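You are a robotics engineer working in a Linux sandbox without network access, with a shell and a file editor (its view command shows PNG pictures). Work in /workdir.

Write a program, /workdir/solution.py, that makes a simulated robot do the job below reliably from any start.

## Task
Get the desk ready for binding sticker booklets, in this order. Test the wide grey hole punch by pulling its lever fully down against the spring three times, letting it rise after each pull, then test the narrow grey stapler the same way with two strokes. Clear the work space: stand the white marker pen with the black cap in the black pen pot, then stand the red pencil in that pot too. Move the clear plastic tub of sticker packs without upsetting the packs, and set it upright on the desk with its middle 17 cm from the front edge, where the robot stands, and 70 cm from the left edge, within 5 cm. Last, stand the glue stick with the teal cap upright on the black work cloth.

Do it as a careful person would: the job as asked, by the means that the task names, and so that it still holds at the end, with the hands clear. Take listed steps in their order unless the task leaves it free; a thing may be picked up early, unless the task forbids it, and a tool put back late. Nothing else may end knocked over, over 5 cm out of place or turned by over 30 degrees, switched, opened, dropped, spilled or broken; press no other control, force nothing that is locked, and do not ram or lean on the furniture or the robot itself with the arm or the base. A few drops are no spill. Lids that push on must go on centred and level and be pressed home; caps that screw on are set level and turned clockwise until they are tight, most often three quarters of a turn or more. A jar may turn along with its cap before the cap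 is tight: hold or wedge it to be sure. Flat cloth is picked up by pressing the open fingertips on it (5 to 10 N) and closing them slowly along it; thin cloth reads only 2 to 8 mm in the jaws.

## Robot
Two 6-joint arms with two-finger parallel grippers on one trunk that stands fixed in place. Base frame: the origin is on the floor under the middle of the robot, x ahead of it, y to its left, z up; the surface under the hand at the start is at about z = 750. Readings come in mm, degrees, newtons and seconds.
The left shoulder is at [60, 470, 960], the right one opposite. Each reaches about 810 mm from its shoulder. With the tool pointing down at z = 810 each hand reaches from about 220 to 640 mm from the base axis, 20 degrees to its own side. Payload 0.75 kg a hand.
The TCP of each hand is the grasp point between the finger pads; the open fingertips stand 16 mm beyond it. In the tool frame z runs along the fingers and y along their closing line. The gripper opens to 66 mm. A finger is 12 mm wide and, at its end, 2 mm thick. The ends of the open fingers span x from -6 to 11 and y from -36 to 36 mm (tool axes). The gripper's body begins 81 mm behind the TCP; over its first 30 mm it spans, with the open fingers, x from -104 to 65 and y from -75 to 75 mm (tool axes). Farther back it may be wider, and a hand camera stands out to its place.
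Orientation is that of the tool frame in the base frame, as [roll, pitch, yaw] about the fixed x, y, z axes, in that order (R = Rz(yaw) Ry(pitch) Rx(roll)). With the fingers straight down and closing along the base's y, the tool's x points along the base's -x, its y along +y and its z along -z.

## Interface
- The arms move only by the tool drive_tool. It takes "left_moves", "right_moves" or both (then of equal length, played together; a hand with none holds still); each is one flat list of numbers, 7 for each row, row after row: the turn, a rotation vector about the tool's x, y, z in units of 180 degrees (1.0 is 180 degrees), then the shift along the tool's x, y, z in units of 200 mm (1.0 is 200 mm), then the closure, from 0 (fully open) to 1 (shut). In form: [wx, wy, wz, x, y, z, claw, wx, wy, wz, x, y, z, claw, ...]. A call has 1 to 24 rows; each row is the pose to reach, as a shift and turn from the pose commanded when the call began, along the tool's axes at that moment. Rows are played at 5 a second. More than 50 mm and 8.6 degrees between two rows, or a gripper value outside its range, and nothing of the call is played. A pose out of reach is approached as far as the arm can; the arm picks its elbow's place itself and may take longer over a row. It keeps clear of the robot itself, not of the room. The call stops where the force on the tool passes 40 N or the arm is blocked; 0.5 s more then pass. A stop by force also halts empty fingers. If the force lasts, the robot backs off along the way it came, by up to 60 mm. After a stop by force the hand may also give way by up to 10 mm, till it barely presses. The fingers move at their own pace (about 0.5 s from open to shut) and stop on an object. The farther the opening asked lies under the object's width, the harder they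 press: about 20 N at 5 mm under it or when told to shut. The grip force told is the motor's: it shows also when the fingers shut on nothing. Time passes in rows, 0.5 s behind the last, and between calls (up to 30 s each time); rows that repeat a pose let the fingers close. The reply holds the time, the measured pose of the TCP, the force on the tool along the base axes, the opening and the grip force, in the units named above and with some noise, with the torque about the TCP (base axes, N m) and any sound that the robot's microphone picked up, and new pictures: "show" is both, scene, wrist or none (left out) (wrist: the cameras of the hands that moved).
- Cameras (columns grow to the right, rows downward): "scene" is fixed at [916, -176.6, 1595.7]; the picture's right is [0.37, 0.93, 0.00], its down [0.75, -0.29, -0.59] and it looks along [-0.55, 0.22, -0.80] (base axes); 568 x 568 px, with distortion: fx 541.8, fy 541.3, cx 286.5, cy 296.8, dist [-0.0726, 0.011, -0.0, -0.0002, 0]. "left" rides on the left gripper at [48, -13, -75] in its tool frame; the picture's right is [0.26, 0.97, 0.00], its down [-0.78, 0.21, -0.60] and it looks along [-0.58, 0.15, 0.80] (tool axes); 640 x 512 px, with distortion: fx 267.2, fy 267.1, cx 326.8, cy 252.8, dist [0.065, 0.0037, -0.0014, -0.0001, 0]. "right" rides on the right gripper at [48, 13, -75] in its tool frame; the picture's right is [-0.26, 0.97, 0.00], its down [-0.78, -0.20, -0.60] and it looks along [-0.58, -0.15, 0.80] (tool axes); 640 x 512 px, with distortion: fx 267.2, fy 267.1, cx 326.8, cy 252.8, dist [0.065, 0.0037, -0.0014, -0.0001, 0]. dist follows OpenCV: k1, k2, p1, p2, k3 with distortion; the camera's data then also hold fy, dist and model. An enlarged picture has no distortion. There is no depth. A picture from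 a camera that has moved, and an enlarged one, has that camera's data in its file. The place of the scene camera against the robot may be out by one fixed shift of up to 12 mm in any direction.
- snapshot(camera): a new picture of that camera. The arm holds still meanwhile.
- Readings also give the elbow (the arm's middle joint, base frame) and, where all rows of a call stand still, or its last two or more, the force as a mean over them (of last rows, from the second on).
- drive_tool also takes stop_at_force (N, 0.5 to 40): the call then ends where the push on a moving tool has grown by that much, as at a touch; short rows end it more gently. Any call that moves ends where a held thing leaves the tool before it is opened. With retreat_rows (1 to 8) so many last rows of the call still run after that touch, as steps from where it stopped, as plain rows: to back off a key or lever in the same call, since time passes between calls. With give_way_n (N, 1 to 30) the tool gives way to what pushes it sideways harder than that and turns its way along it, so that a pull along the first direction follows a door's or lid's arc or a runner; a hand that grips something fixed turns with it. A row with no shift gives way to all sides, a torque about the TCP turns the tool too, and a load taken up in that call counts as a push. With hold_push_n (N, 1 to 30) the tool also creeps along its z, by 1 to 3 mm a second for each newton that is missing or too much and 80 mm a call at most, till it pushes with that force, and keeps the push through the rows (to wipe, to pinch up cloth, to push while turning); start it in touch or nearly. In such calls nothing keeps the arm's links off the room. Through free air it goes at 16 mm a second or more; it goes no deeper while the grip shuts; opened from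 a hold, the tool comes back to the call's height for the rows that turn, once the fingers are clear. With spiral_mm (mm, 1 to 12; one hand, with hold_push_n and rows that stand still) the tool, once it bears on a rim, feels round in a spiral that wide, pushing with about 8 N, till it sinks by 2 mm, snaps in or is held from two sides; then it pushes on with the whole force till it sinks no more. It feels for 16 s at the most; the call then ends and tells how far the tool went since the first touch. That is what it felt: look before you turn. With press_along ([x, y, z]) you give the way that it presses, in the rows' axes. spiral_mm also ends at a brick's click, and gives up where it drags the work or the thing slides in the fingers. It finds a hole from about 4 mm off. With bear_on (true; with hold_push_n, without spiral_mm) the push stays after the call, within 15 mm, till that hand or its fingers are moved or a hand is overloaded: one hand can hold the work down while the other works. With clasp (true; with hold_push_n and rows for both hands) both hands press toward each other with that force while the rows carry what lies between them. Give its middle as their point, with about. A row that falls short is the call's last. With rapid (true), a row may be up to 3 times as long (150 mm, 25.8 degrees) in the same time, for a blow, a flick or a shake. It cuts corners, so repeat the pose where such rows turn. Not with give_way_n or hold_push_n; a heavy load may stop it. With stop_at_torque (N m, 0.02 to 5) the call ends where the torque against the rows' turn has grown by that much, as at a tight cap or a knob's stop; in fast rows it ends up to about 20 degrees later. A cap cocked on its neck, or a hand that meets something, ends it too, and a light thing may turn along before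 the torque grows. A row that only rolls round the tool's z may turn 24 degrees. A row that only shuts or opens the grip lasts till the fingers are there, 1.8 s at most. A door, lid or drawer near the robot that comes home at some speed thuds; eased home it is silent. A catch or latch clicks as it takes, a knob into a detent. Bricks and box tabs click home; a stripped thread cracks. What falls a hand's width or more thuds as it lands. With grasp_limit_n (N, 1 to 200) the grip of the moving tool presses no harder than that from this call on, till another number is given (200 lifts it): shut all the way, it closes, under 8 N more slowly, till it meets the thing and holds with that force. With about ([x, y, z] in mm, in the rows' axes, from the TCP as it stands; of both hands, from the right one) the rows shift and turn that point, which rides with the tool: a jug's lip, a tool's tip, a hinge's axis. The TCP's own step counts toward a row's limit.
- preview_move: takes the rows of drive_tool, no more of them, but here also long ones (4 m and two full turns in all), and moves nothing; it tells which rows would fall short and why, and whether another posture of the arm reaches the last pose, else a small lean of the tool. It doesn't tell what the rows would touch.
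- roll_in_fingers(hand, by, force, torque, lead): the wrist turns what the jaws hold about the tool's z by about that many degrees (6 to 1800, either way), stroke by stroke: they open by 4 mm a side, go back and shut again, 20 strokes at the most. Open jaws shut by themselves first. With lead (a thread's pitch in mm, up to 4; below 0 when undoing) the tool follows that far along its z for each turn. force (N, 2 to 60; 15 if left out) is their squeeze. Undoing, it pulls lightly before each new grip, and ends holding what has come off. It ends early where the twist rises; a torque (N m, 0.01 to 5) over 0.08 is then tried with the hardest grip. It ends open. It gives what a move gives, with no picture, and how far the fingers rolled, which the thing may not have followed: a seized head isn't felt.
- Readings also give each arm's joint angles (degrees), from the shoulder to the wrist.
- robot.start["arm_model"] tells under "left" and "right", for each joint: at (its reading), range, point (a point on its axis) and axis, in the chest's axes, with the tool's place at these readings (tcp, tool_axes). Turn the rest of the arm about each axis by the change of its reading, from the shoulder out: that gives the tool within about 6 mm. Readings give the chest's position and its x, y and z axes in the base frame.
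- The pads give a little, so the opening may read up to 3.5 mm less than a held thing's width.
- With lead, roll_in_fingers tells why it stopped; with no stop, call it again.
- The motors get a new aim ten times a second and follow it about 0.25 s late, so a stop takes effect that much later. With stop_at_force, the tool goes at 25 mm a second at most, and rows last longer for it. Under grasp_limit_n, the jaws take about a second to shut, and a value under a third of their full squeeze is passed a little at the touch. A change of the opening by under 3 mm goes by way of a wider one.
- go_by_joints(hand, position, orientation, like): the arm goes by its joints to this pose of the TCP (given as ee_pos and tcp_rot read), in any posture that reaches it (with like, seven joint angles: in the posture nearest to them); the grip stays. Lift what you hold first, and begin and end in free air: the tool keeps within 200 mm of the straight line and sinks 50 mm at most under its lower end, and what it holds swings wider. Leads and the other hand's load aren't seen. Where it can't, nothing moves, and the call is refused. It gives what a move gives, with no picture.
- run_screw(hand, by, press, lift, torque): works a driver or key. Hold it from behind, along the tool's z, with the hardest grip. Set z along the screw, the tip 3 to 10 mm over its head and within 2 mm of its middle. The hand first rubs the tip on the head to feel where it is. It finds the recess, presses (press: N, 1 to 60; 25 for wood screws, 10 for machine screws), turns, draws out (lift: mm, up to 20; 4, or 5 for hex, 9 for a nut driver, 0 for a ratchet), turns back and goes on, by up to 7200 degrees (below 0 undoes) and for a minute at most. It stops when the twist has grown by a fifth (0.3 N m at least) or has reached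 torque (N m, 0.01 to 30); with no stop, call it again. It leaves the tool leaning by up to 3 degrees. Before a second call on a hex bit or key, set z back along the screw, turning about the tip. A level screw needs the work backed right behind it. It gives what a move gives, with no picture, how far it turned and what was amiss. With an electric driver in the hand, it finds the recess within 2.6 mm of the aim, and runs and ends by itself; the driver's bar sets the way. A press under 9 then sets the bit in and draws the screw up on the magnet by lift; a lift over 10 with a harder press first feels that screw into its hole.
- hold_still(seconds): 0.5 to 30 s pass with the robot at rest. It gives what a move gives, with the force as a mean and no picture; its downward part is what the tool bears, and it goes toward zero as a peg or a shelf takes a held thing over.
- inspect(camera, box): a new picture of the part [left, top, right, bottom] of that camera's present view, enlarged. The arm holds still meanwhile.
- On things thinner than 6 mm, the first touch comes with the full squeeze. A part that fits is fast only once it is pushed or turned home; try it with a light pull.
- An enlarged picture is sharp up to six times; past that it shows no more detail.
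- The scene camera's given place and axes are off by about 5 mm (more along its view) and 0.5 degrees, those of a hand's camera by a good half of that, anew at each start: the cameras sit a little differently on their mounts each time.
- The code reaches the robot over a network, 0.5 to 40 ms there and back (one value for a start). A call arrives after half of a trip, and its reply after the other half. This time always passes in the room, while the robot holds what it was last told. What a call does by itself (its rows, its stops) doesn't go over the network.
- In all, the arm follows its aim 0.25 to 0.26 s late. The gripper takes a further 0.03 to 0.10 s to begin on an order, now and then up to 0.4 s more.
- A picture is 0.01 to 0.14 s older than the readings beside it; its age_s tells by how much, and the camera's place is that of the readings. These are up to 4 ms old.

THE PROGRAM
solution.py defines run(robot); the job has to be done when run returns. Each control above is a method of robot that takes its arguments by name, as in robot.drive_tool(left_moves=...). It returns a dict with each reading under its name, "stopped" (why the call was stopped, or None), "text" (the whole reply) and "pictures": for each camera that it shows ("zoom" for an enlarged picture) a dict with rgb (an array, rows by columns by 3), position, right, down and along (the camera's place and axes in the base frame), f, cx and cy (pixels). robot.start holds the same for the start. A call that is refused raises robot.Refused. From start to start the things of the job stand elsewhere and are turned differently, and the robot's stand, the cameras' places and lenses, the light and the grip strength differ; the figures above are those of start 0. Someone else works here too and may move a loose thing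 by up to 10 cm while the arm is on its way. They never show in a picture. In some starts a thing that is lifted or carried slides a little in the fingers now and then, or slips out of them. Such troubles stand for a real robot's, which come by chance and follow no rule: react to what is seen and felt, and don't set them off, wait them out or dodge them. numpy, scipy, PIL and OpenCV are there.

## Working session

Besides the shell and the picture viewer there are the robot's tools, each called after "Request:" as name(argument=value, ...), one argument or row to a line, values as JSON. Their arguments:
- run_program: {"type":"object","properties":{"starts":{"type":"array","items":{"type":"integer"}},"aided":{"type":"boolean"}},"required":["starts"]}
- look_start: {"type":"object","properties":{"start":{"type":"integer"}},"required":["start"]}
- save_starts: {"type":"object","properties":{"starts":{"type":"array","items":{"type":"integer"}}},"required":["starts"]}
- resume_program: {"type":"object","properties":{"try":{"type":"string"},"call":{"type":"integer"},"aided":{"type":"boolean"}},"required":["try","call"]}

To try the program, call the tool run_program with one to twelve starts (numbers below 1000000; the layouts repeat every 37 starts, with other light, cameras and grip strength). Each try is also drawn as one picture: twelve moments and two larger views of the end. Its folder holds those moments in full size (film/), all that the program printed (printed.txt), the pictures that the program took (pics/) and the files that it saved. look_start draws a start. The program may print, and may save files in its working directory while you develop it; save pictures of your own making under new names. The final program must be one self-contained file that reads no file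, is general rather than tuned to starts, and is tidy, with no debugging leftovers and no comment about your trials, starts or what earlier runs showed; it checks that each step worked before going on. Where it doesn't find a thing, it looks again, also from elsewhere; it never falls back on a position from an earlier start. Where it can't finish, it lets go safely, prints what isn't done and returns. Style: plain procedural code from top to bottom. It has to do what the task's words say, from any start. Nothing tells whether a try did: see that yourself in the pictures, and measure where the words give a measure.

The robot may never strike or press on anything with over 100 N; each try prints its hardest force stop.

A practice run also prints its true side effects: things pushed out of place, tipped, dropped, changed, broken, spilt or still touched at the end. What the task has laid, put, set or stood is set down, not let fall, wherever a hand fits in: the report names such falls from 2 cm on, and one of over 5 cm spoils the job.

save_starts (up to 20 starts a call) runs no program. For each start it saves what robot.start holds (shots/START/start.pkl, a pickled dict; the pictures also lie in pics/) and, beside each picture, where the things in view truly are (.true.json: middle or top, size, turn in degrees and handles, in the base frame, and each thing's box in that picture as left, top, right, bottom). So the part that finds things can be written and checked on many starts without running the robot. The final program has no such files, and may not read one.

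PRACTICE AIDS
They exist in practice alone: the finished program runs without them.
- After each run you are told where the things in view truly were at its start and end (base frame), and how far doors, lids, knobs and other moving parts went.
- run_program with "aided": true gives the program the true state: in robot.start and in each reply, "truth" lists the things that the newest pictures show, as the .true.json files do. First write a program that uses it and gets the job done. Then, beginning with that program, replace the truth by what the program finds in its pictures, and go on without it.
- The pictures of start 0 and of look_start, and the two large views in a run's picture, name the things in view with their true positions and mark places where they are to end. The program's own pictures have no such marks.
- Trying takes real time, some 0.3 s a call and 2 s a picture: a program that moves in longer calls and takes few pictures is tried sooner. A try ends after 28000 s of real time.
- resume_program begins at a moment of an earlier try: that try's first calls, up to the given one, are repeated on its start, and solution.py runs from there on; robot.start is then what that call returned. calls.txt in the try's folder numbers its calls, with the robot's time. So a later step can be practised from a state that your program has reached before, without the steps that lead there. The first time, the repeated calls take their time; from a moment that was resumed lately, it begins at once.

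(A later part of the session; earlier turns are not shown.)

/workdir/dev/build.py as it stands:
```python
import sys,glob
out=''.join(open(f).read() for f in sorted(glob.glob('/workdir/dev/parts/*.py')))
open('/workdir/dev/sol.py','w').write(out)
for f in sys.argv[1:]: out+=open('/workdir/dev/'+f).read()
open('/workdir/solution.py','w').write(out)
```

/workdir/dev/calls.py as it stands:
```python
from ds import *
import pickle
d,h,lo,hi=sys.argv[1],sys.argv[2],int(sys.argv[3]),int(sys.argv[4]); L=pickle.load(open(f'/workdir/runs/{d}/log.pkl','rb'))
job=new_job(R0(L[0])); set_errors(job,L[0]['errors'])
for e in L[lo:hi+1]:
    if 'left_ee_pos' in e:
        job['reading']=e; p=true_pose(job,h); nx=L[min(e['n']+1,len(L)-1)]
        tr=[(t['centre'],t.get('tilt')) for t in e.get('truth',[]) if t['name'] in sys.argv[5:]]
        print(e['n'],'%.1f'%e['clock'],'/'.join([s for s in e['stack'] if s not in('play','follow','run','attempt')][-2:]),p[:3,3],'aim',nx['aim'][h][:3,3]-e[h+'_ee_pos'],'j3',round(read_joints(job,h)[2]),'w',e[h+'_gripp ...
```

```bash
cd /workdir/dev; python3 build.py logger.py; python3 -c "import ast;ast.parse(open('/workdir/solution.py').read())"
```

```text
(no output)
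```

Request:
run_program(
  starts=[11,15,16,17,18,19,20,21],
  aided=true,
)

```text
start 11: the program ran to its end; ended at 566 s after 291 calls; force stops 0; side effects: none; picture: runs/018_start11/film.png
truly, at the start (base frame, mm): hole punch lever middle [330.0, -310.0, 808.0], turned to -0.0 degrees (shut 0.0, open 16.0); stapler arm middle [360.0, -131.0, 791.0], turned to -0.0 degrees (shut 0.0, open 9.0); marker pen middle [442.0, -153.0, 759.0], turned 115.0 degrees; pen pot top [550.0, 254.0, 754.0], turned 63.0 degrees; pencil middle [328.0, 150.0, 754.0], turned -82.0 degrees; sticker tub middle [639.0, -123.0, 783.0], turned -135.0 degrees; desk front strip top [275.0, -150.0, 750.0], turned -90.0 degrees; glue stick middle [372.0, -418.0, 798.0], turned 40.0 degrees; work cloth middle [567.0, -439.0, 751.0]; hole punch middle [340.0, -310.0, 769.0], turned -90.0 degrees; stapler middle [360.0, -130.0, 766.0], turned -90.0 degrees; pen case lid middle [661.0, -346.0, 772.0], turned to -0.0 degrees (shut 0.0, open 115.0); pen middle [522.0, 253.0, 825.0], turned -1.0 degrees; rosy sticker pack middle [640.0, -163.0, 787.0], turned -135.0 degrees; pen case middle [661.0, -346.0, 757.0], turned -90.0 degrees; pebble sticker pack middle [628.0, -148.0, 781.0], turned -135.0 degrees
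truly, at the end (base frame, mm): hole punch lever middle [333.0, -310.0, 808.0], turned to -0.0 degrees (shut 0.0, open 16.0); stapler arm middle [360.0, -132.0, 791.0], turned to -0.0 degrees (shut 0.0, open 9.0); marker pen middle [554.0, 259.0, 821.0], turned -43.0 degrees; pen pot top [550.0, 254.0, 754.0], turned 63.0 degrees; pencil middle [554.0, 222.0, 840.0], turned 106.0 degrees; sticker tub middle [325.0, 47.0, 783.0], turned -151.0 degrees; desk front strip top [275.0, -150.0, 750.0], turned -90.0 degrees; glue stick middle [493.0, -468.0, 800.0], turned 45.0 degrees; work cloth middle [567.0, -439.0, 751.0]; index card middle [490.0, 640.0, 751.0], turned -87.0 degrees; hole punch middle [343.0, -310.0, 769.0], turned -90.0 degrees
truly, parts that move: hole punch lever turns from 0 (shut) to 16 (open) degrees: -0 at the start, -0 to 16 on the way, -0 at the end; stapler arm turns from 0 (shut) to 9 (open) degrees: -0 at the start, -0 to 9 on the way, -0 at the end; pen case lid turns from 0 (shut) to 115 (open) degrees: -0 at the start, -0 to -0 on the way, -0 at the end

start 15: the program ran to its end; ended at 749 s after 373 calls; force stops 0; side effects: none; picture: runs/018_start15/film.png
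truly, at the start (base frame, mm): hole punch lever middle [330.0, -110.0, 808.0], turned to -0.0 degrees (shut 0.0, open 16.0); stapler arm middle [360.0, 69.0, 791.0], turned to -0.0 degrees (shut 0.0, open 9.0); marker pen middle [430.0, 113.0, 759.0], turned 100.0 degrees; pencil middle [325.0, 303.0, 754.0], turned -170.0 degrees; sticker tub middle [639.0, 77.0, 783.0], turned -135.0 degrees; desk front strip top [275.0, 50.0, 750.0], turned -90.0 degrees; glue stick middle [386.0, -215.0, 798.0], turned 111.0 degrees; work cloth middle [567.0, -239.0, 751.0]; hole punch middle [340.0, -110.0, 769.0], turned -90.0 degrees; pencil middle [602.0, 350.0, 839.0], turned -44.0 degrees; stapler middle [360.0, 70.0, 766.0], turned -90.0 degrees; pen middle [598.0, 321.0, 825.0], turned 11.0 degrees; marker pen middle [619.0, 312.0, 821.0], turned -179.0 degrees; pencil middle [648.0, 306.0, 839.0], turned 137.0 degrees; pen middle [633.0, 355.0, 825.0], turned -103.0 degrees; pen middle [652.0, 336.0, 825.0], turned -165.0 degrees
truly, at the end (base frame, mm): hole punch lever middle [333.0, -110.0, 808.0], turned to -0.0 degrees (shut 0.0, open 16.0); stapler arm middle [360.0, 68.0, 791.0], turned to -0.0 degrees (shut 0.0, open 9.0); marker pen middle [620.0, 336.0, 821.0], turned -126.0 degrees; pen pot top [626.0, 325.0, 754.0], turned 77.0 degrees; pencil middle [635.0, 294.0, 840.0], turned 79.0 degrees; sticker tub middle [324.0, 255.0, 783.0], turned -143.0 degrees; desk front strip top [275.0, 50.0, 750.0], turned -90.0 degrees; glue stick middle [483.0, -366.0, 800.0], turned 107.0 degrees; work cloth middle [567.0, -239.0, 751.0]; moon sticker pack middle [328.0, 305.0, 774.0], turned -143.0 degrees; pond sticker pack middle [302.0, 301.0, 771.0], turned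 -143.0 degrees; letter sheet middle [530.0, -815.0, 750.0]; lilac sticker pack middle [300.0, 300.0, 769.0], turned -143.0 degrees; night sticker pack middle [301.0, 297.0, 770.0], turned -143.0 degrees; tulip sticker pack middle [303.0, 290.0, 774.0], turned -143.0 degrees; rosebud sticker pack middle [301.0, 285.0, 775.0], turned -143.0 degrees
truly, parts that move: hole punch lever turns from 0 (shut) to 16 (open) degrees: -0 at the start, -0 to 16 on the way, -0 at the end; stapler arm turns from 0 (shut) to 9 (open) degrees: -0 at the start, -0 to 9 on the way, -0 at the end; pen case lid turns from 0 (shut) to 115 (open) degrees: -0 at the start, -0 to -0 on the way, -0 at the end; resin lamp switch slides from 0 (shut) to 12 (open) mm: 0 at the start, 0 to 0 on the way, 0 at the end

start 16: the program ran to its end; ended at 534 s after 271 calls; force stops 0; side effects: none; picture: runs/018_start16/film.png
truly, at the start (base frame, mm): hole punch lever middle [330.0, -310.0, 808.0], turned to -0.0 degrees (shut 0.0, open 16.0); stapler arm middle [360.0, -131.0, 791.0], turned to -0.0 degrees (shut 0.0, open 9.0); marker pen middle [502.0, 62.0, 759.0], turned 161.0 degrees; pen pot top [505.0, 272.0, 754.0], turned -64.0 degrees; pencil middle [347.0, 105.0, 754.0], turned -116.0 degrees; sticker tub middle [639.0, -123.0, 783.0], turned -135.0 degrees; desk front strip top [275.0, -150.0, 750.0], turned -90.0 degrees; glue stick middle [370.0, -454.0, 798.0], turned 69.0 degrees; work cloth middle [567.0, -439.0, 751.0]; hole punch middle [340.0, -310.0, 769.0], turned -90.0 degrees; stapler middle [360.0, -130.0, 766.0], turned -90.0 degrees; pencil middle [473.0, 274.0, 839.0], turned -2.0 degrees; pen middle [490.0, 247.0, 825.0], turned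 56.0 degrees; pen middle [517.0, 246.0, 825.0], turned 118.0 degrees; pencil middle [537.0, 270.0, 839.0], turned 177.0 degrees; marker pen middle [500.0, 288.0, 821.0], turned 43.0 degrees
truly, at the end (base frame, mm): hole punch lever middle [333.0, -310.0, 808.0], turned to -0.0 degrees (shut 0.0, open 16.0); stapler arm middle [360.0, -132.0, 791.0], turned to -0.0 degrees (shut 0.0, open 9.0); marker pen middle [513.0, 271.0, 821.0], turned -72.0 degrees; pen pot top [505.0, 272.0, 754.0], turned -64.0 degrees; pencil middle [502.0, 239.0, 840.0], turned 84.0 degrees; sticker tub middle [312.0, 63.0, 783.0], turned -69.0 degrees; desk front strip top [275.0, -150.0, 750.0], turned -90.0 degrees; glue stick middle [493.0, -473.0, 800.0], turned 71.0 degrees; work cloth middle [567.0, -439.0, 751.0]; index card middle [490.0, 640.0, 751.0], turned -87.0 degrees; hole punch middle [344.0, -310.0, 769.0], turned -90.0 degrees; index card middle [610.0, 640.0, 751.0], turned -90.0 degrees; pencil middle [473.0, 273.0, 839.0], turned -1.0 degrees
truly, parts that move: hole punch lever turns from 0 (shut) to 16 (open) degrees: -0 at the start, -0 to 16 on the way, -0 at the end; stapler arm turns from 0 (shut) to 9 (open) degrees: -0 at the start, -0 to 9 on the way, -0 at the end; pen case lid turns from 0 (shut) to 115 (open) degrees: -0 at the start, -0 to -0 on the way, -0 at the end

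start 17: the program ran to its end; ended at 529 s after 260 calls; force stops 0; side effects: none; picture: runs/018_start17/film.png
truly, at the start (base frame, mm): hole punch lever middle [330.0, -60.0, 808.0], turned to -0.0 degrees (shut 0.0, open 16.0); stapler arm middle [360.0, 119.0, 791.0], turned to -0.0 degrees (shut 0.0, open 9.0); marker pen middle [460.0, 192.0, 759.0], turned 69.0 degrees; pen pot top [618.0, 369.0, 754.0], turned -43.0 degrees; pencil middle [327.0, 397.0, 754.0], turned 110.0 degrees; sticker tub middle [639.0, 127.0, 783.0], turned -135.0 degrees; desk front strip top [275.0, 100.0, 750.0], turned -90.0 degrees; glue stick middle [380.0, -169.0, 798.0], turned 43.0 degrees; work cloth middle [567.0, -189.0, 751.0]; hole punch middle [340.0, -60.0, 769.0], turned -90.0 degrees; pencil middle [588.0, 359.0, 839.0], turned 19.0 degrees; stapler middle [360.0, 120.0, 766.0], turned -90.0 degrees; pen middle [613.0, 341.0, 825.0], turned 77.0 degrees; marker pen middle [607.0, 382.0, 821.0], turned 63.0 degrees; pen middle [638.0, 349.0, 825.0], turned 139.0 degrees; pen middle [625.0, 396.0, 825.0], turned -107.0 degrees
truly, at the end (base frame, mm): hole punch lever middle [333.0, -60.0, 808.0], turned to -0.0 degrees (shut 0.0, open 16.0); stapler arm middle [360.0, 118.0, 791.0], turned to -0.0 degrees (shut 0.0, open 9.0); marker pen middle [628.0, 369.0, 821.0], turned 4.0 degrees; pen pot top [619.0, 370.0, 754.0], turned -44.0 degrees; pencil middle [614.0, 394.0, 829.0], turned -24.0 degrees; sticker tub middle [329.0, 301.0, 783.0], turned -161.0 degrees; desk front strip top [275.0, 100.0, 750.0], turned -90.0 degrees; glue stick middle [478.0, -319.0, 800.0], turned 45.0 degrees; work cloth middle [567.0, -189.0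, 751.0]; pond sticker pack middle [322.0, 352.0, 770.0], turned -161.0 degrees; lilac sticker pack middle [321.0, 351.0, 769.0], turned -161.0 degrees; night sticker pack middle [321.0, 348.0, 770.0], turned -161.0 degrees; moon sticker pack middle [349.0, 348.0, 774.0], turned -161.0 degrees; tulip sticker pack middle [320.0, 340.0, 775.0], turned -161.0 degrees; rosebud sticker pack middle [317.0, 336.0, 776.0], turned -161.0 degrees; letter sheet middle [530.0, -765.0, 750.0]
truly, parts that move: hole punch lever turns from 0 (shut) to 16 (open) degrees: -0 at the start, -0 to 16 on the way, -0 at the end; stapler arm turns from 0 (shut) to 9 (open) degrees: -0 at the start, -0 to 9 on the way, -0 at the end; pen case lid turns from 0 (shut) to 115 (open) degrees: -0 at the start, -0 to -0 on the way, -0 at the end; resin lamp switch slides from 0 (shut) to 12 (open) mm: 0 at the start, 0 to 0 on the way, 0 at the end

start 18: the program ran to its end; ended at 569 s after 297 calls; force stops 0; side effects: none; picture: runs/018_start18/film.png
truly, at the start (base frame, mm): hole punch lever middle [330.0, -60.0, 808.0], turned to -0.0 degrees (shut 0.0, open 16.0); stapler arm middle [360.0, 119.0, 791.0], turned to -0.0 degrees (shut 0.0, open 9.0); marker pen middle [439.0, 145.0, 759.0], turned -79.0 degrees; pen pot top [673.0, 359.0, 754.0], turned -55.0 degrees; pencil middle [355.0, 428.0, 754.0], turned -122.0 degrees; sticker tub middle [639.0, 127.0, 783.0], turned -135.0 degrees; desk front strip top [275.0, 100.0, 750.0], turned -90.0 degrees; glue stick middle [374.0, -143.0, 798.0], turned 178.0 degrees; work cloth middle [567.0, -189.0, 751.0]; hole punch middle [340.0, -60.0, 769.0], turned -90.0 degrees; pencil middle [641.0, 356.0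, 839.0], turned 7.0 degrees; stapler middle [360.0, 120.0, 766.0], turned -90.0 degrees; pen middle [662.0, 332.0, 825.0], turned 65.0 degrees; marker pen middle [665.0, 374.0, 821.0], turned 52.0 degrees; pen middle [686.0, 384.0, 825.0], turned -119.0 degrees; pen middle [688.0, 336.0, 825.0], turned 127.0 degrees
truly, at the end (base frame, mm): hole punch lever middle [332.0, -60.0, 808.0], turned to -0.0 degrees (shut 0.0, open 16.0); stapler arm middle [360.0, 118.0, 791.0], turned to -0.0 degrees (shut 0.0, open 9.0); marker pen middle [680.0, 357.0, 821.0], turned -2.0 degrees; pen pot top [673.0, 359.0, 754.0], turned -55.0 degrees; pencil middle [700.0, 377.0, 840.0], turned -162.0 degrees; sticker tub middle [335.0, 305.0, 783.0], turned -179.0 degrees; desk front strip top [275.0, 100.0, 750.0], turned -90.0 degrees; glue stick middle [478.0, -320.0, 800.0], turned 174.0 degrees; work cloth middle [567.0, -189.0, 751.0]; pond sticker pack middle [344.0, 356.0, 771.0], turned -179.0 degrees; lilac sticker pack middle [342.0, 356.0, 769.0], turned -179.0 degrees; night sticker pack middle [341.0, 353.0, 770.0], turned -179.0 degrees; tulip sticker pack middle [338.0, 346.0, 774.0], turned -179.0 degrees; rosebud sticker pack middle [334.0, 343.0, 775.0], turned -179.0 degrees; checked sticker pack middle [320.0, 340.0, 776.0], turned -179.0 degrees; sprig sticker pack middle [339.0, 339.0, 775.0], turned -179.0 degrees
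truly, parts that move: hole punch lever turns from 0 (shut) to 16 (open) degrees: -0 at the start, -0 to 16 on the way, -0 at the end; stapler arm turns from 0 (shut) to 9 (open) degrees: -0 at the start, -0 to 9 on the way, -0 at the end; pen case lid turns from 0 (shut) to 115 (open) degrees: -0 at the start, -0 to -0 on the way, -0 at the end; resin lamp switch slides from 0 (shut) to 12 (open) mm: 0 at the start, 0 to 0 on the way, 0 at the end

start 19: the program ran to its end; ended at 581 s after 295 calls; force stops 0; side effects: none; picture: runs/018_start19/film.png
truly, at the start (base frame, mm): hole punch lever middle [330.0, -110.0, 808.0], turned to -0.0 degrees (shut 0.0, open 16.0); stapler arm middle [360.0, 69.0, 791.0], turned to -0.0 degrees (shut 0.0, open 9.0); marker pen middle [474.0, 205.0, 759.0], turned 82.0 degrees; pen pot top [626.0, 352.0, 754.0], turned 86.0 degrees; pencil middle [282.0, 364.0, 754.0], turned -77.0 degrees; sticker tub middle [639.0, 77.0, 783.0], turned -135.0 degrees; desk front strip top [275.0, 50.0, 750.0], turned -90.0 degrees; glue stick middle [331.0, -231.0, 798.0], turned 33.0 degrees; work cloth middle [567.0, -239.0, 751.0]; hole punch middle [340.0, -110.0, 769.0], turned -90.0 degrees; stapler middle [360.0, 70.0, 766.0], turned -90.0 degrees; pebble sticker pack middle [628.0, 52.0, 781.0], turned -135.0 degrees; checked sticker pack middle [606.0, 90.0, 776.0], turned -135.0 degrees; rosy sticker pack middle [640.0, 37.0, 787.0], turned -135.0 degrees; pencil middle [599.0, 370.0, 839.0], turned -33.0 degrees; pen middle [600.0, 340.0, 825.0], turned 22.0 degrees
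truly, at the end (base frame, mm): hole punch lever middle [332.0, -110.0, 808.0], turned to -0.0 degrees (shut 0.0, open 16.0); stapler arm middle [360.0, 68.0, 791.0], turned to -0.0 degrees (shut 0.0, open 9.0); marker pen middle [620.0, 355.0, 821.0], turned -27.0 degrees; pen pot top [626.0, 352.0, 754.0], turned 86.0 degrees; pencil middle [642.0, 324.0, 840.0], turned -58.0 degrees; sticker tub middle [333.0, 250.0, 783.0], turned -174.0 degrees; desk front strip top [275.0, 50.0, 750.0], turned -90.0 degrees; glue stick middle [483.0, -364.0, 800.0], turned 36.0 degrees; work cloth middle [567.0, -239.0, 751.0]; pond sticker pack middle [339.0, 302.0, 770.0], turned -174.0 degrees; lilac sticker pack middle [337.0, 301.0, 768.0], turned -174.0 degrees; night sticker pack middle [336.0, 297.0, 770.0], turned -174.0 degrees; letter sheet middle [530.0, -815.0, 750.0]; tulip sticker pack middle [334.0, 290.0, 775.0], turned -174.0 degrees; rosebud sticker pack middle [330.0, 287.0, 776.0], turned -174.0 degrees; checked sticker pack middle [315.0, 282.0, 776.0], turned -174.0 degrees
truly, parts that move: hole punch lever turns from 0 (shut) to 16 (open) degrees: -0 at the start, -0 to 16 on the way, -0 at the end; stapler arm turns from 0 (shut) to 9 (open) degrees: -0 at the start, -0 to 9 on the way, -0 at the end; pen case lid turns from 0 (shut) to 115 (open) degrees: -0 at the start, -0 to -0 on the way, -0 at the end; resin lamp switch slides from 0 (shut) to 12 (open) mm: 0 at the start, 0 to 0 on the way, 0 at the end

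start 20: the program ran to its end; ended at 535 s after 271 calls; force stops 0; side effects: none; picture: runs/018_start20/film.png
truly, at the start (base frame, mm): hole punch lever middle [330.0, -110.0, 808.0], turned to -0.0 degrees (shut 0.0, open 16.0); stapler arm middle [360.0, 69.0, 791.0], turned to -0.0 degrees (shut 0.0, open 9.0); marker pen middle [449.0, 141.0, 759.0], turned -80.0 degrees; pen pot top [608.0, 286.0, 754.0], turned -113.0 degrees; pencil middle [392.0, 364.0, 754.0], turned 59.0 degrees; sticker tub middle [639.0, 77.0, 783.0], turned -135.0 degrees; desk front strip top [275.0, 50.0, 750.0], turned -90.0 degrees; glue stick middle [333.0, -222.0, 798.0], turned -20.0 degrees; work cloth middle [567.0, -239.0, 751.0]; pen middle [580.0, 281.0, 825.0], turned 7.0 degrees; pencil middle [588.0, 311.0, 839.0], turned -51.0 degrees; pen middle [596.0, 260.0, 825.0], turned 69.0 degrees; hole punch middle [340.0, -110.0, 769.0], turned -90.0 degrees; pencil middle [627.0, 261.0, 839.0], turned 128.0 degrees; marker pen middle [616.0, 300.0, 821.0], turned -6.0 degrees; pen middle [636.0, 289.0, 825.0], turned -177.0 degrees
truly, at the end (base frame, mm): hole punch lever middle [333.0, -110.0, 808.0], turned to -0.0 degrees (shut 0.0, open 16.0); stapler arm middle [360.0, 68.0, 791.0], turned to -0.0 degrees (shut 0.0, open 9.0); marker pen middle [602.0, 286.0, 821.0], turned 14.0 degrees; pen pot top [608.0, 286.0, 754.0], turned -113.0 degrees; pencil middle [581.0, 268.0, 840.0], turned 27.0 degrees; sticker tub middle [327.0, 256.0, 783.0], turned -143.0 degrees; desk front strip top [275.0, 50.0, 750.0], turned -90.0 degrees; glue stick middle [482.0, -368.0, 800.0], turned -15.0 degrees; work cloth middle [567.0, -239.0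, 751.0]; moon sticker pack middle [329.0, 307.0, 774.0], turned -143.0 degrees; pond sticker pack middle [304.0, 303.0, 772.0], turned -143.0 degrees; index card middle [490.0, 840.0, 751.0], turned -87.0 degrees; letter sheet middle [530.0, -815.0, 750.0]; lilac sticker pack middle [303.0, 301.0, 771.0], turned -143.0 degrees; night sticker pack middle [303.0, 299.0, 771.0], turned -143.0 degrees; tulip sticker pack middle [304.0, 292.0, 774.0], turned -143.0 degrees
truly, parts that move: hole punch lever turns from 0 (shut) to 16 (open) degrees: -0 at the start, -0 to 16 on the way, -0 at the end; stapler arm turns from 0 (shut) to 9 (open) degrees: -0 at the start, -0 to 9 on the way, -0 at the end; pen case lid turns from 0 (shut) to 115 (open) degrees: -0 at the start, -0 to -0 on the way, -0 at the end; resin lamp switch slides from 0 (shut) to 12 (open) mm: 0 at the start, 0 to 0 on the way, 0 at the end

start 21: the program ran to its end; ended at 561 s after 288 calls; force stops 0; side effects: none; picture: runs/018_start21/film.png
truly, at the start (base frame, mm): hole punch lever middle [330.0, -110.0, 808.0], turned to -0.0 degrees (shut 0.0, open 16.0); stapler arm middle [360.0, 69.0, 791.0], turned to -0.0 degrees (shut 0.0, open 9.0); marker pen middle [444.0, 73.0, 759.0], turned -125.0 degrees; pen pot top [639.0, 322.0, 754.0], turned 49.0 degrees; pencil middle [332.0, 320.0, 754.0], turned 49.0 degrees; sticker tub middle [639.0, 77.0, 783.0], turned -135.0 degrees; desk front strip top [275.0, 50.0, 750.0], turned -90.0 degrees; glue stick middle [375.0, -226.0, 798.0], turned 5.0 degrees; work cloth middle [567.0, -239.0, 751.0]; pen middle [612.0, 328.0, 825.0], turned -15.0 degrees; pencil middle [628.0, 352.0, 839.0], turned -70.0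 degrees; pencil middle [650.0, 292.0, 839.0], turned 111.0 degrees; marker pen middle [627.0, 311.0, 821.0], turned 156.0 degrees; hole punch middle [340.0, -110.0, 769.0], turned -90.0 degrees; pen middle [658.0, 343.0, 825.0], turned -129.0 degrees; pen middle [667.0, 318.0, 825.0], turned 169.0 degrees
truly, at the end (base frame, mm): hole punch lever middle [333.0, -110.0, 808.0], turned to -0.0 degrees (shut 0.0, open 16.0); stapler arm middle [360.0, 68.0, 791.0], turned to -0.0 degrees (shut 0.0, open 9.0); marker pen middle [644.0, 327.0, 821.0], turned 20.0 degrees; pen pot top [639.0, 322.0, 754.0], turned 49.0 degrees; pencil middle [632.0, 290.0, 840.0], turned 65.0 degrees; sticker tub middle [318.0, 255.0, 783.0], turned -173.0 degrees; desk front strip top [275.0, 50.0, 750.0], turned -90.0 degrees; glue stick middle [482.0, -366.0, 800.0], turned 1.0 degrees; work cloth middle [567.0, -239.0, 751.0]; pond sticker pack middle [322.0, 307.0, 769.0], turned -173.0 degrees; lilac sticker pack middle [320.0, 306.0, 768.0], turned -173.0 degrees; night sticker pack middle [319.0, 302.0, 770.0], turned -173.0 degrees; letter sheet middle [530.0, -815.0, 750.0]; tulip sticker pack middle [317.0, 295.0, 775.0], turned -173.0 degrees; rosebud sticker pack middle [314.0, 292.0, 776.0], turned -173.0 degrees; checked sticker pack middle [300.0, 287.0, 776.0], turned -173.0 degrees
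truly, parts that move: hole punch lever turns from 0 (shut) to 16 (open) degrees: -0 at the start, -0 to 16 on the way, -0 at the end; stapler arm turns from 0 (shut) to 9 (open) degrees: -0 at the start, -0 to 9 on the way, -0 at the end; pen case lid turns from 0 (shut) to 115 (open) degrees: -0 at the start, -0 to -0 on the way, -0 at the end; resin lamp switch slides from 0 (shut) to 12 (open) mm: 0 at the start, 0 to 0 on the way, 0 at the end
```

```bash
cd /workdir/dev; python3 t23.py '018_*'; cat t23.py; cat o.sh
```

```text
018_start11 marker [4 5] t0 | pencil [  4 -32] t1
      [133] entry ((12.3), ([3. , 4.5, 0. ]), 19.0, -48, (1.1), (1.9)) 864
      [184] entry ((31.4), ([3. , -28.5,0. ]), 8.0, 6, (4.3), (7.9)) 864
018_start15 marker [-6 11] t0 | pencil [  9 -31] t2
      [111] Trouble: the marker is not in the fingers.
      [132] Trouble: the marker is not in the fingers.
      [155] entry ((9.5), ([-4.5,6. ,0. ]), 13.0, -42, (1.9), (1.3)) 648
      [160] Trouble: the held rod is not to be seen.
      [195] entry ((8.7), ([-4.5,6. ,0. ]), 19.0, -42, (2.3), (1.7)) 612
      [242] Trouble: the pencil is not in the fingers.
      [263] entry ((28.9), ([9., -27.,0.]), 8.0, -30, (4.5), (8.0)) 648
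018_start16 marker [ 8 -1] t0 | pencil [ -3 -33] t2 | pen [-15 -25] t7 | pencil [-32   1] t7
      [122] entry ((14.9), ([ 9. , -1.5,0. ]), 19.0, -66, (1.2), (3.9)) 1152
      [168] entry ((31.3), ([ -3. , -28.5,0. ]), 8.0, 24, (4.1), (9.0)) 1080
018_start17 marker [ 9 -1] t0 | pencil [-5 24] t29
      [114] entry ((9.9), ([9., 0., 0.]), 19.0, 6, (1.0), (2.4)) 720
      [159] entry ((28.6), ([22.5, 18. ,0. ]), 8.0, -36, (3.4), (7.9)) 720
018_start18 marker [ 7 -2] t0 | pencil [27 18] t2
      [128] entry ((4.4), ([ 7.5, -1.5,0. ]), 19.0, 0, (1.7), (-0.1)) 396
      [187] entry ((25.2), ([24., 15.,0.]), 8.0, -18, (4.6), (9.2)) 468
018_start19 marker [-6  3] t0 | pencil [ 16 -28] t1
      [117] entry ((7.8), ([-6.,6.,0.]), 19.0, -30, (1.2), (1.6)) 576
      [157] Trouble: the hand was stopped with the pencil.
      [158] Trouble: the left arm was stopped on its way.
      [185] entry ((27.8), ([ 13.5, -25.5,0. ]), 13.0, 6, (4.1), (7.5)) 720
018_start20 marker [-6  0] t0 | pencil [-27 -18] t2
      [119] entry ((7.9), ([-4.5, -4.5,0. ]), 19.0, 18, (1.1), (4.5)) 648
      [162] entry ((27.5), ([-22.5, -16.5,0. ]), 8.0, -36, (4.5), (7.3)) 576
018_start21 marker [5 5] t0 | pencil [ -7 -32] t1
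      [141] entry ((9.0), ([4.5, 3. , 0. ]), 19.0, 24, (1.4), (5.7)) 612
      [187] entry ((29.2), ([ -3., -27.,0.]), 8.0, -36, (4.3), (8.8)) 648
import pickle,sys,glob,numpy as np,re
for d in sorted(sum([glob.glob('/workdir/runs/'+a) for a in sys.argv[1:]],[])):
    L=pickle.load(open(d+'/log.pkl','rb')); out=open(d+'/out.txt').read().split('\n')
    n=[int(l[1:].split(']')[0]) for l in out if 'pencil top' in l]
    if not n: continue
    T={}
    for e in L[:n[-1]+1]:
        if e.get('truth') and any(t['name']=='pen pot' for t in e['truth']): T=e['truth']
    pot=[t for t in T if t['name']=='pen pot'][0]; c=np.array(pot.get('top',pot.get('centre')))[:2]
    print(d[14:],' | '.join('%s %s t%d'%(t['name'][:6],(np.array(t['centre'][:2])-c).astype(int),abs(90-t['tilt'])) for t in T if t['name'] in('pencil','pen','marker pen') and t['centre'][2]>790))
    for l in out:
        if 'entry' in l or 'Trouble' in l: print('     ',re.sub(r'np.float64|array|  +','',re.sub(r'(\.\d)\d+',r'\1',l)))
#!/bin/sh
# o.sh DIR [lo hi]
awk -v lo=${2:-0} -v hi=${3:-99999} '{n=substr($1,2)+0; if(n>=lo&&n<=hi) print}' /workdir/runs/$1/out.txt | grep -v "^\[[0-9]*\] pen \|TRUE p\|TRUE m" | sed 's/array(//g; s/np.float64//g; s/\])/]/g; s/  */ /g; s/\(\.[0-9][0-9]\)[0-9]*/\1/g' | cut -c1-170
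```

```bash
cd /workdir/dev; ./o.sh 018_start19 145 190; python3 calls.py 018_start19 left 148 165 pencil; sed -n 150,162p ../runs/018_start19/calls.txt | cut -c1-250
```

```text
[149] fit ['pencil'] [288. 360. 754.] 103 [0.92, 0.71, 0.7, 0.92]
[154] fit ['pencil'] [288.7 359.7 754. ] 104 [0.93, 0.71, 0.6, 0.93]
[154] last look pencil ([0. , 0. , 0.8], [-0.5, -0.6, 0. ])
[156] take pencil ([0.1, 0.1, 0.3], [ 0.7, -1.2, 0.3]) 6.7 [-4.4, -0.8, 7.4]
[157] Trouble: the hand was stopped with the pencil.
[158] Trouble: the left arm was stopped on its way.
[164] down ([-0.5, 0.2, 0. ], [ 4.2, 1. , -7.9]) [0.5, 0.5, 6.0]
[164] TRUE sticker tub [639.0, 77.0, 783.0] yaw -135.0 tilt 0 [750.0, 816.0]
[164] TRUE glue stick [331.0, -231.0, 798.0] yaw 33.0 tilt 0 [750.0, 847.0]
[174] fit ['pencil'] [286.8 361.3 754. ] 102 [0.91, 0.71, 0.69, 0.91]
[179] fit ['pencil'] [286. 363.3 754. ] 101 [0.89, 0.72, 0.67, 0.89]
[179] last look pencil ([ 0. , 0. , -0.8], [2.2, 0.3, 0. ])
[181] take pencil ([ 0.1, -0.4, 0.3], [ 0.1, -0.5, -0. ]) 5.7 [-8.9, 10.5, 6.4]
[185] entry ((27.82), [ 13.5, -25.5, 0. ], 13.0, 6, (4.14), (7.59)) 720
[190] fit ['pen pot'] [630.4 346.8 750. ] 0 [0.66, 0.36, 0.28, 0.66]
[190] held True [7.1] [7.5] ([ 0. , -0.2, -0. ], [ 1.2, 0.5, -2.8]) tip [642.5 315.6 939.4] axis [-1. -0.]
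150 323.1 take/set_fingers [272.6 427.7 821.3] aim [-2.8  2.9 -2.3] j3 153 w 27.8 F [4.6, 4.3, 3.5]  ([282.0, 364.0, 754.0], 0) ([599.0, 370.0, 839.0], 96)
151 324.8 take/move [271.  429.4 780.5] aim [ 0.9  7.1 -2.5] j3 154 w 27.8 F [-8.1, -3.6, 8.3]  ([282.0, 364.0, 754.0], 0) ([599.0, 370.0, 839.0], 96)
152 326.2 move/settle [271.  431.8 779.9] aim [ 0.4  5.6 -1.5] j3 153 w 27.8 F [-7.8, -4.7, 4.1]  ([282.0, 364.0, 754.0], 0) ([599.0, 370.0, 839.0], 96)
155 328.9 take/move [271.9 431.8 766. ] aim [-0.3  5.2 -2.3] j3 153 w 27.8 F [-6.3, -0.2, 7.4]  ([282.0, 364.0, 754.0], 0) ([599.0, 370.0, 839.0], 96)
156 330.2 take/set_fingers [272.5 431.9 765.7] aim [-0.9  5.2 -2. ] j3 153 w 6.7 F [-4.4, -0.8, 7.4]  ([283.0, 364.0, 754.0], 2) ([599.0, 370.0, 839.0], 96)
157 331.0 lift/move [272.6 431.9 765.6] aim [3.1 5.3 1.5] j3 153 w 6.7 F [-3.6, -0.1, 6.3]  ([283.0, 364.0, 754.0], 2) ([599.0, 370.0, 839.0], 96)
158 331.8 carry/travel [272.7 432.  765.6] aim [-3.1  2.7  1. ] j3 153 w 6.7 F [-3.4, -0.1, 6.1]  ([283.0, 364.0, 754.0], 2) ([599.0, 370.0, 839.0], 96)
159 333.5 carry/travel [271.4 432.3 786.2] aim [-2.2  2.8  4.9] j3 153 w 6.7 F [4.6, 0.0, -11.8]  ([282.0, 364.0, 774.0], 2) ([599.0, 370.0, 839.0], 96)
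160 334.9 travel/settle [273.4 432.7 790.9] aim [-4.   1.6  4.5] j3 154 w 6.7 F [10.6, 2.8, -10.6]  ([284.0, 365.0, 779.0], 3) ([599.0, 370.0, 839.0], 96)
161 336.6 touch_down/move [269.4 432.1 782.2] aim [-5.9  0.5 -0.3] j3 154 w 6.7 F [3.0, 0.5, 5.7]  ([280.0, 364.0, 770.0], 2) ([599.0, 370.0, 839.0], 96)
162 338.2 touch_down/move [271.4 432.8 776.2] aim [-0.6  2.7  0.4] j3 153 w 6.7 F [-7.3, -3.0, 7.9]  ([282.0, 365.0, 764.0], 2) ([599.0, 370.0, 839.0], 96)
163 338.9 touch_down/move [271.8 432.9 775.5] aim [-9.8 -0.1 -2.2] j3 153 w 6.7 F [1.8, 0.2, 7.0]  ([282.0, 365.0, 764.0], 2) ([599.0, 370.0, 839.0], 96)
164 340.1 set_down/move [271.2 432.7 774.6] aim [-9.8 -0.1 -2.2] j3 153 w 6.7 F [0.5, 0.5, 6.0]  ([281.0, 365.0, 763.0], 2) ([599.0, 370.0, 839.0], 96)
165 341.8 set_down/set_fingers [271.1 432.7 774.6] aim [-9.7 -0.1 -2.2] j3 153 w 12.9 F [0.4, 0.4, -1.5]  ([282.0, 365.0, 754.0], 0) ([599.0, 370.0, 839.0], 96)
150 323.1 s drive_tool
151 324.8 s drive_tool
152 326.2 s drive_tool
153 326.2 s snapshot
154 326.3 s inspect
155 328.9 s drive_tool
156 330.2 s drive_tool
157 331.0 s drive_tool
158 331.8 s drive_tool
159 333.5 s drive_tool
160 334.9 s drive_tool
161 336.6 s drive_tool
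162 338.2 s drive_tool
```

```bash
cd /workdir/dev; ./o.sh 018_start15 95 265; grep -n "TRUE m" ../runs/018_start15/out.txt | head -20; cat calls.py
```

```text
[96] fit ['pen pot'] [628. 328.1 750. ] 0 [0.87, 0.27, 0.33, 0.87]
[96] top red [ -7.6 -16.3 136.4] [ 0.5 0.4 -57.3] 1.07
[103] fit ['marker'] [431.9 113.1 759. ] -80 [0.63, 0.54, 0.41, 0.63]
[108] fit ['marker'] [430.1 113. 759. ] -81 [0.49, 0.45, 0.37, 0.49]
[108] last look marker ([ 0. , 0. , -1.3], [-0.2, -1.8, 0. ])
[110] take marker ([-0.2, -0.3, -0. ], [-0.7, 1.5, -0.5]) 19.2 [-7.2, 2.6, 6.6]
[111] Trouble: the marker is not in the fingers.
[117] fit ['marker'] [419.3 112.9 759. ] -80 [0.79, 0.56, 0.69, 0.79]
[122] fit ['marker'] [419.8 112.8 759. ] -81 [0.63, 0.54, 0.4, 0.63]
[129] fit ['marker'] [418.9 112.4 759. ] -80 [0.49, 0.37, 0.32, 0.49]
[129] last look marker ([0. , 0. , 0.6], [ 0.2, -1. , 0. ])
[131] take marker ([-0.2, 0.3, 0.2], [-0.4, 1.8, -0.3]) 16.5 [-8.4, 2.6, 7.3]
[132] Trouble: the marker is not in the fingers.
[142] fit ['marker'] [424. 114.6 759. ] -81 [0.64, 0.58, 0.41, 0.64]
[149] fit ['marker'] [422.1 114.5 759. ] -82 [0.49, 0.47, 0.36, 0.49]
[149] last look marker ([ 0., 0., -1.], [-0.2, -1.9, 0. ])
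[151] take marker ([-0.5, 0. , 0. ], [-1.5, 1.6, -0.5]) 16.6 [-2.9, 1.9, 5.3]
[155] entry ((9.50), [-4.5, 6. , 0. ], 13.0, -42, (1.97), (1.37)) 648
[160] fit ['pen pot'] [629.4 328.5 750. ] 0 [0.81, 0.25, 0.45, 0.81]
[160] held False [3.8] [4.4] ([ 0.1, -28.3, 0.4], [-9.6, -0.7, 24.6]) tip [581.4 373.1 959.4] axis [-20.9 17.5]
[160] Trouble: the held rod is not to be seen.
[170] down ([ 0.3, 0.3, -0.2], [ 0.7, -1. , -0.4]) [-7.5, 3.8, 9.4]
[170] TRUE sticker tub [639.0, 77.0, 783.0] yaw -135.0 tilt 0 [750.0, 816.0]
[170] TRUE glue stick [386.0, -215.0, 798.0] yaw 111.0 tilt 0 [750.0, 847.0]
[183] fit ['marker'] [426.5 112.9 759. ] -81 [0.65, 0.58, 0.4, 0.65]
[189] fit ['marker'] [424.7 113. 759. ] -81 [0.5, 0.47, 0.38, 0.5]
[189] last look marker ([ 0. , 0. , -0.8], [-0.3, -1.8, 0. ])
[191] take marker ([ 0. , -0.2, -0.2], [ 0.3, -0.5, 0.9]) 16.5 [-9.0, 2.3, 7.9]
[195] entry ((8.78), [-4.5, 6. , 0. ], 19.0, -42, (2.35), (1.74)) 612
[200] fit ['pen pot'] [629.2 328.8 750. ] 0 [0.83, 0.43, 0.25, 0.83]
[200] held True [5.5] [6.7] ([ 0. , 0.2, -0.9], [ 2.4, -2.4, 1.8]) tip [624.6 338.4 938.4] axis [ 0.1 -0. ]
[207] held True [5.1] [7.6] ([0. , 0.5, 0.1], [ 1.3, 0.5, -0.2]) tip [624.4 333.3 901.1] axis [ 0.2 -0.6]
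[207] at [-0.3 -1.6 -1.9] [-1.5, -1.0, 3.2]
[207] pot [8.4] [-0.3 0.2 0. ]
[213] held True [4.9] [8.1] ([0., 0., 0.], [ 1.7, -0.3, -0.6]) tip [625.1 333.5 874.9] axis [-0. -0.1]
[213] at [ 0.5 -1.3 -1.1] [-19.6, 2.8, -5.5]
[213] pot [8.2] [ 0.6 -0.6 0. ]
[216] held True [4.4] [8.1] ([ 0. , 0.1, -0. ], [-3.5, -0.1, -0. ]) tip [624.2 334.9 851.4] axis [-0.1 0. ]
[216] at [-0.5 0. 3.4] [3.2, -0.1, 6.0]
[216] pot [8.2] [-1.2 -1.1 0. ]
[217] stage [ 0.1 -0.4 70.5] [3.3, 0.4, 5.5]
[218] stage [-1.1 -2.4 44.3] [3.3, -0.2, 6.3]
[219] bottom [ 0.4 1.4 17.8] [4.0, -0.9, 6.0]
[226] fit ['pen pot'] [629.2 327.7 750. ] 0 [0.82, 0.29, 0.44, 0.82]
[226] top red [ -9.3 -15.9 139. ] [ 1.8 -0.2 -57.3] 1.04
[226] top -1.0 [ -8.4 12.2 137.1] [ 1.1 1.1 -57.3] 0.66
[234] fit ['pencil'] [321.8 299.6 754. ] 10 [0.9, 0.72, 0.69, 0.9]
[239] fit ['pencil'] [315.5 298.7 754. ] 10 [0.81, 0.71, 0.69, 0.81]
[239] last look pencil ([0. , 0. , 0.1], [-6.3, 0.1, 0. ])
[241] take pencil ([0.3, 0.4, 0.1], [ 0.5, 0.2, -2.3]) 6.7 [-5.9, 3.3, 9.5]
[242] Trouble: the pencil is not in the fingers.
[252] fit ['pencil'] [322.2 299.6 754. ] 10 [0.88, 0.74, 0.69, 0.88]
[257] fit ['pencil'] [315.9 298.4 754. ] 10 [0.81, 0.67, 0.73, 0.81]
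[257] last look pencil ([ 0. , 0. , -0.1], [-6.4, -0. , 0. ])
[259] take pencil ([ 0.5, -0.2, 0.2], [-0.8, -1.4, -1. ]) 6.5 [-3.7, 1.6, 8.2]
[263] entry ((28.97), [ 9., -27., 0.], 8.0, -30, (4.53), (8.07)) 648
46:[152]    TRUE marker pen [420.0, 114.0, 799.0] yaw 98.0 tilt 89 [789.0, 810.0]
59:[192]    TRUE marker pen [421.0, 111.0, 799.0] yaw 98.0 tilt 90 [789.0, 809.0]
66:[207]    TRUE marker pen [620.0, 335.0, 968.0] yaw 94.0 tilt 90 [901.0, 1036.0]
70:[207]    TRUE marker pen [619.0, 312.0, 821.0] yaw -179.0 tilt 90 [754.0, 889.0]
74:[213]    TRUE marker pen [621.0, 335.0, 944.0] yaw -56.0 tilt 90 [876.0, 1012.0]
78:[213]    TRUE marker pen [619.0, 312.0, 821.0] yaw -179.0 tilt 90 [754.0, 889.0]
82:[216]    TRUE marker pen [620.0, 336.0, 917.0] yaw -56.0 tilt 90 [849.0, 984.0]
86:[216]    TRUE marker pen [619.0, 312.0, 821.0] yaw -179.0 tilt 90 [754.0, 889.0]
91:[219]    TRUE marker pen [621.0, 338.0, 833.0] yaw -67.0 tilt 90 [765.0, 901.0]
95:[219]    TRUE marker pen [619.0, 312.0, 821.0] yaw -179.0 tilt 90 [754.0, 889.0]
104:[226]    TRUE marker pen [620.0, 338.0, 821.0] yaw -127.0 tilt 90 [754.0, 889.0]
115:[260]    TRUE marker pen [620.0, 338.0, 821.0] yaw -127.0 tilt 90 [754.0, 889.0]
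118:[260]    TRUE marker pen [619.0, 312.0, 821.0] yaw -179.0 tilt 90 [754.0, 889.0]
125:[271]    TRUE marker pen [620.0, 338.0, 821.0] yaw -127.0 tilt 90 [754.0, 889.0]
129:[271]    TRUE marker pen [619.0, 312.0, 821.0] yaw -179.0 tilt 90 [754.0, 889.0]
133:[278]    TRUE marker pen [620.0, 338.0, 821.0] yaw -127.0 tilt 90 [754.0, 889.0]
137:[278]    TRUE marker pen [619.0, 312.0, 821.0] yaw -179.0 tilt 90 [754.0, 889.0]
141:[281]    TRUE marker pen [620.0, 338.0, 821.0] yaw -127.0 tilt 90 [754.0, 889.0]
145:[281]    TRUE marker pen [619.0, 312.0, 821.0] yaw -179.0 tilt 90 [754.0, 889.0]
150:[284]    TRUE marker pen [620.0, 336.0, 821.0] yaw -123.0 tilt 90 [754.0, 889.0]
from ds import *
import pickle
d,h,lo,hi=sys.argv[1],sys.argv[2],int(sys.argv[3]),int(sys.argv[4]); L=pickle.load(open(f'/workdir/runs/{d}/log.pkl','rb'))
job=new_job(R0(L[0])); set_errors(job,L[0]['errors'])
for e in L[lo:hi+1]:
    if 'left_ee_pos' in e:
        job['reading']=e; p=true_pose(job,h); nx=L[min(e['n']+1,len(L)-1)]
        tr=[(t['centre'],t.get('tilt')) for t in e.get('truth',[]) if t['name'] in sys.argv[5:]]
        print(e['n'],'%.1f'%e['clock'],'/'.join([s for s in e['stack'] if s not in('play','follow','run','attempt')][-2:]),p[:3,3],'aim',nx['aim'][h][:3,3]-e[h+'_ee_pos'],'j3',round(read_joints(job,h)[2]),'w',e[h+'_gripper_width'],'F',e[h+'_ft_force'],(e['stopped'] or '')[:75],*tr)
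```

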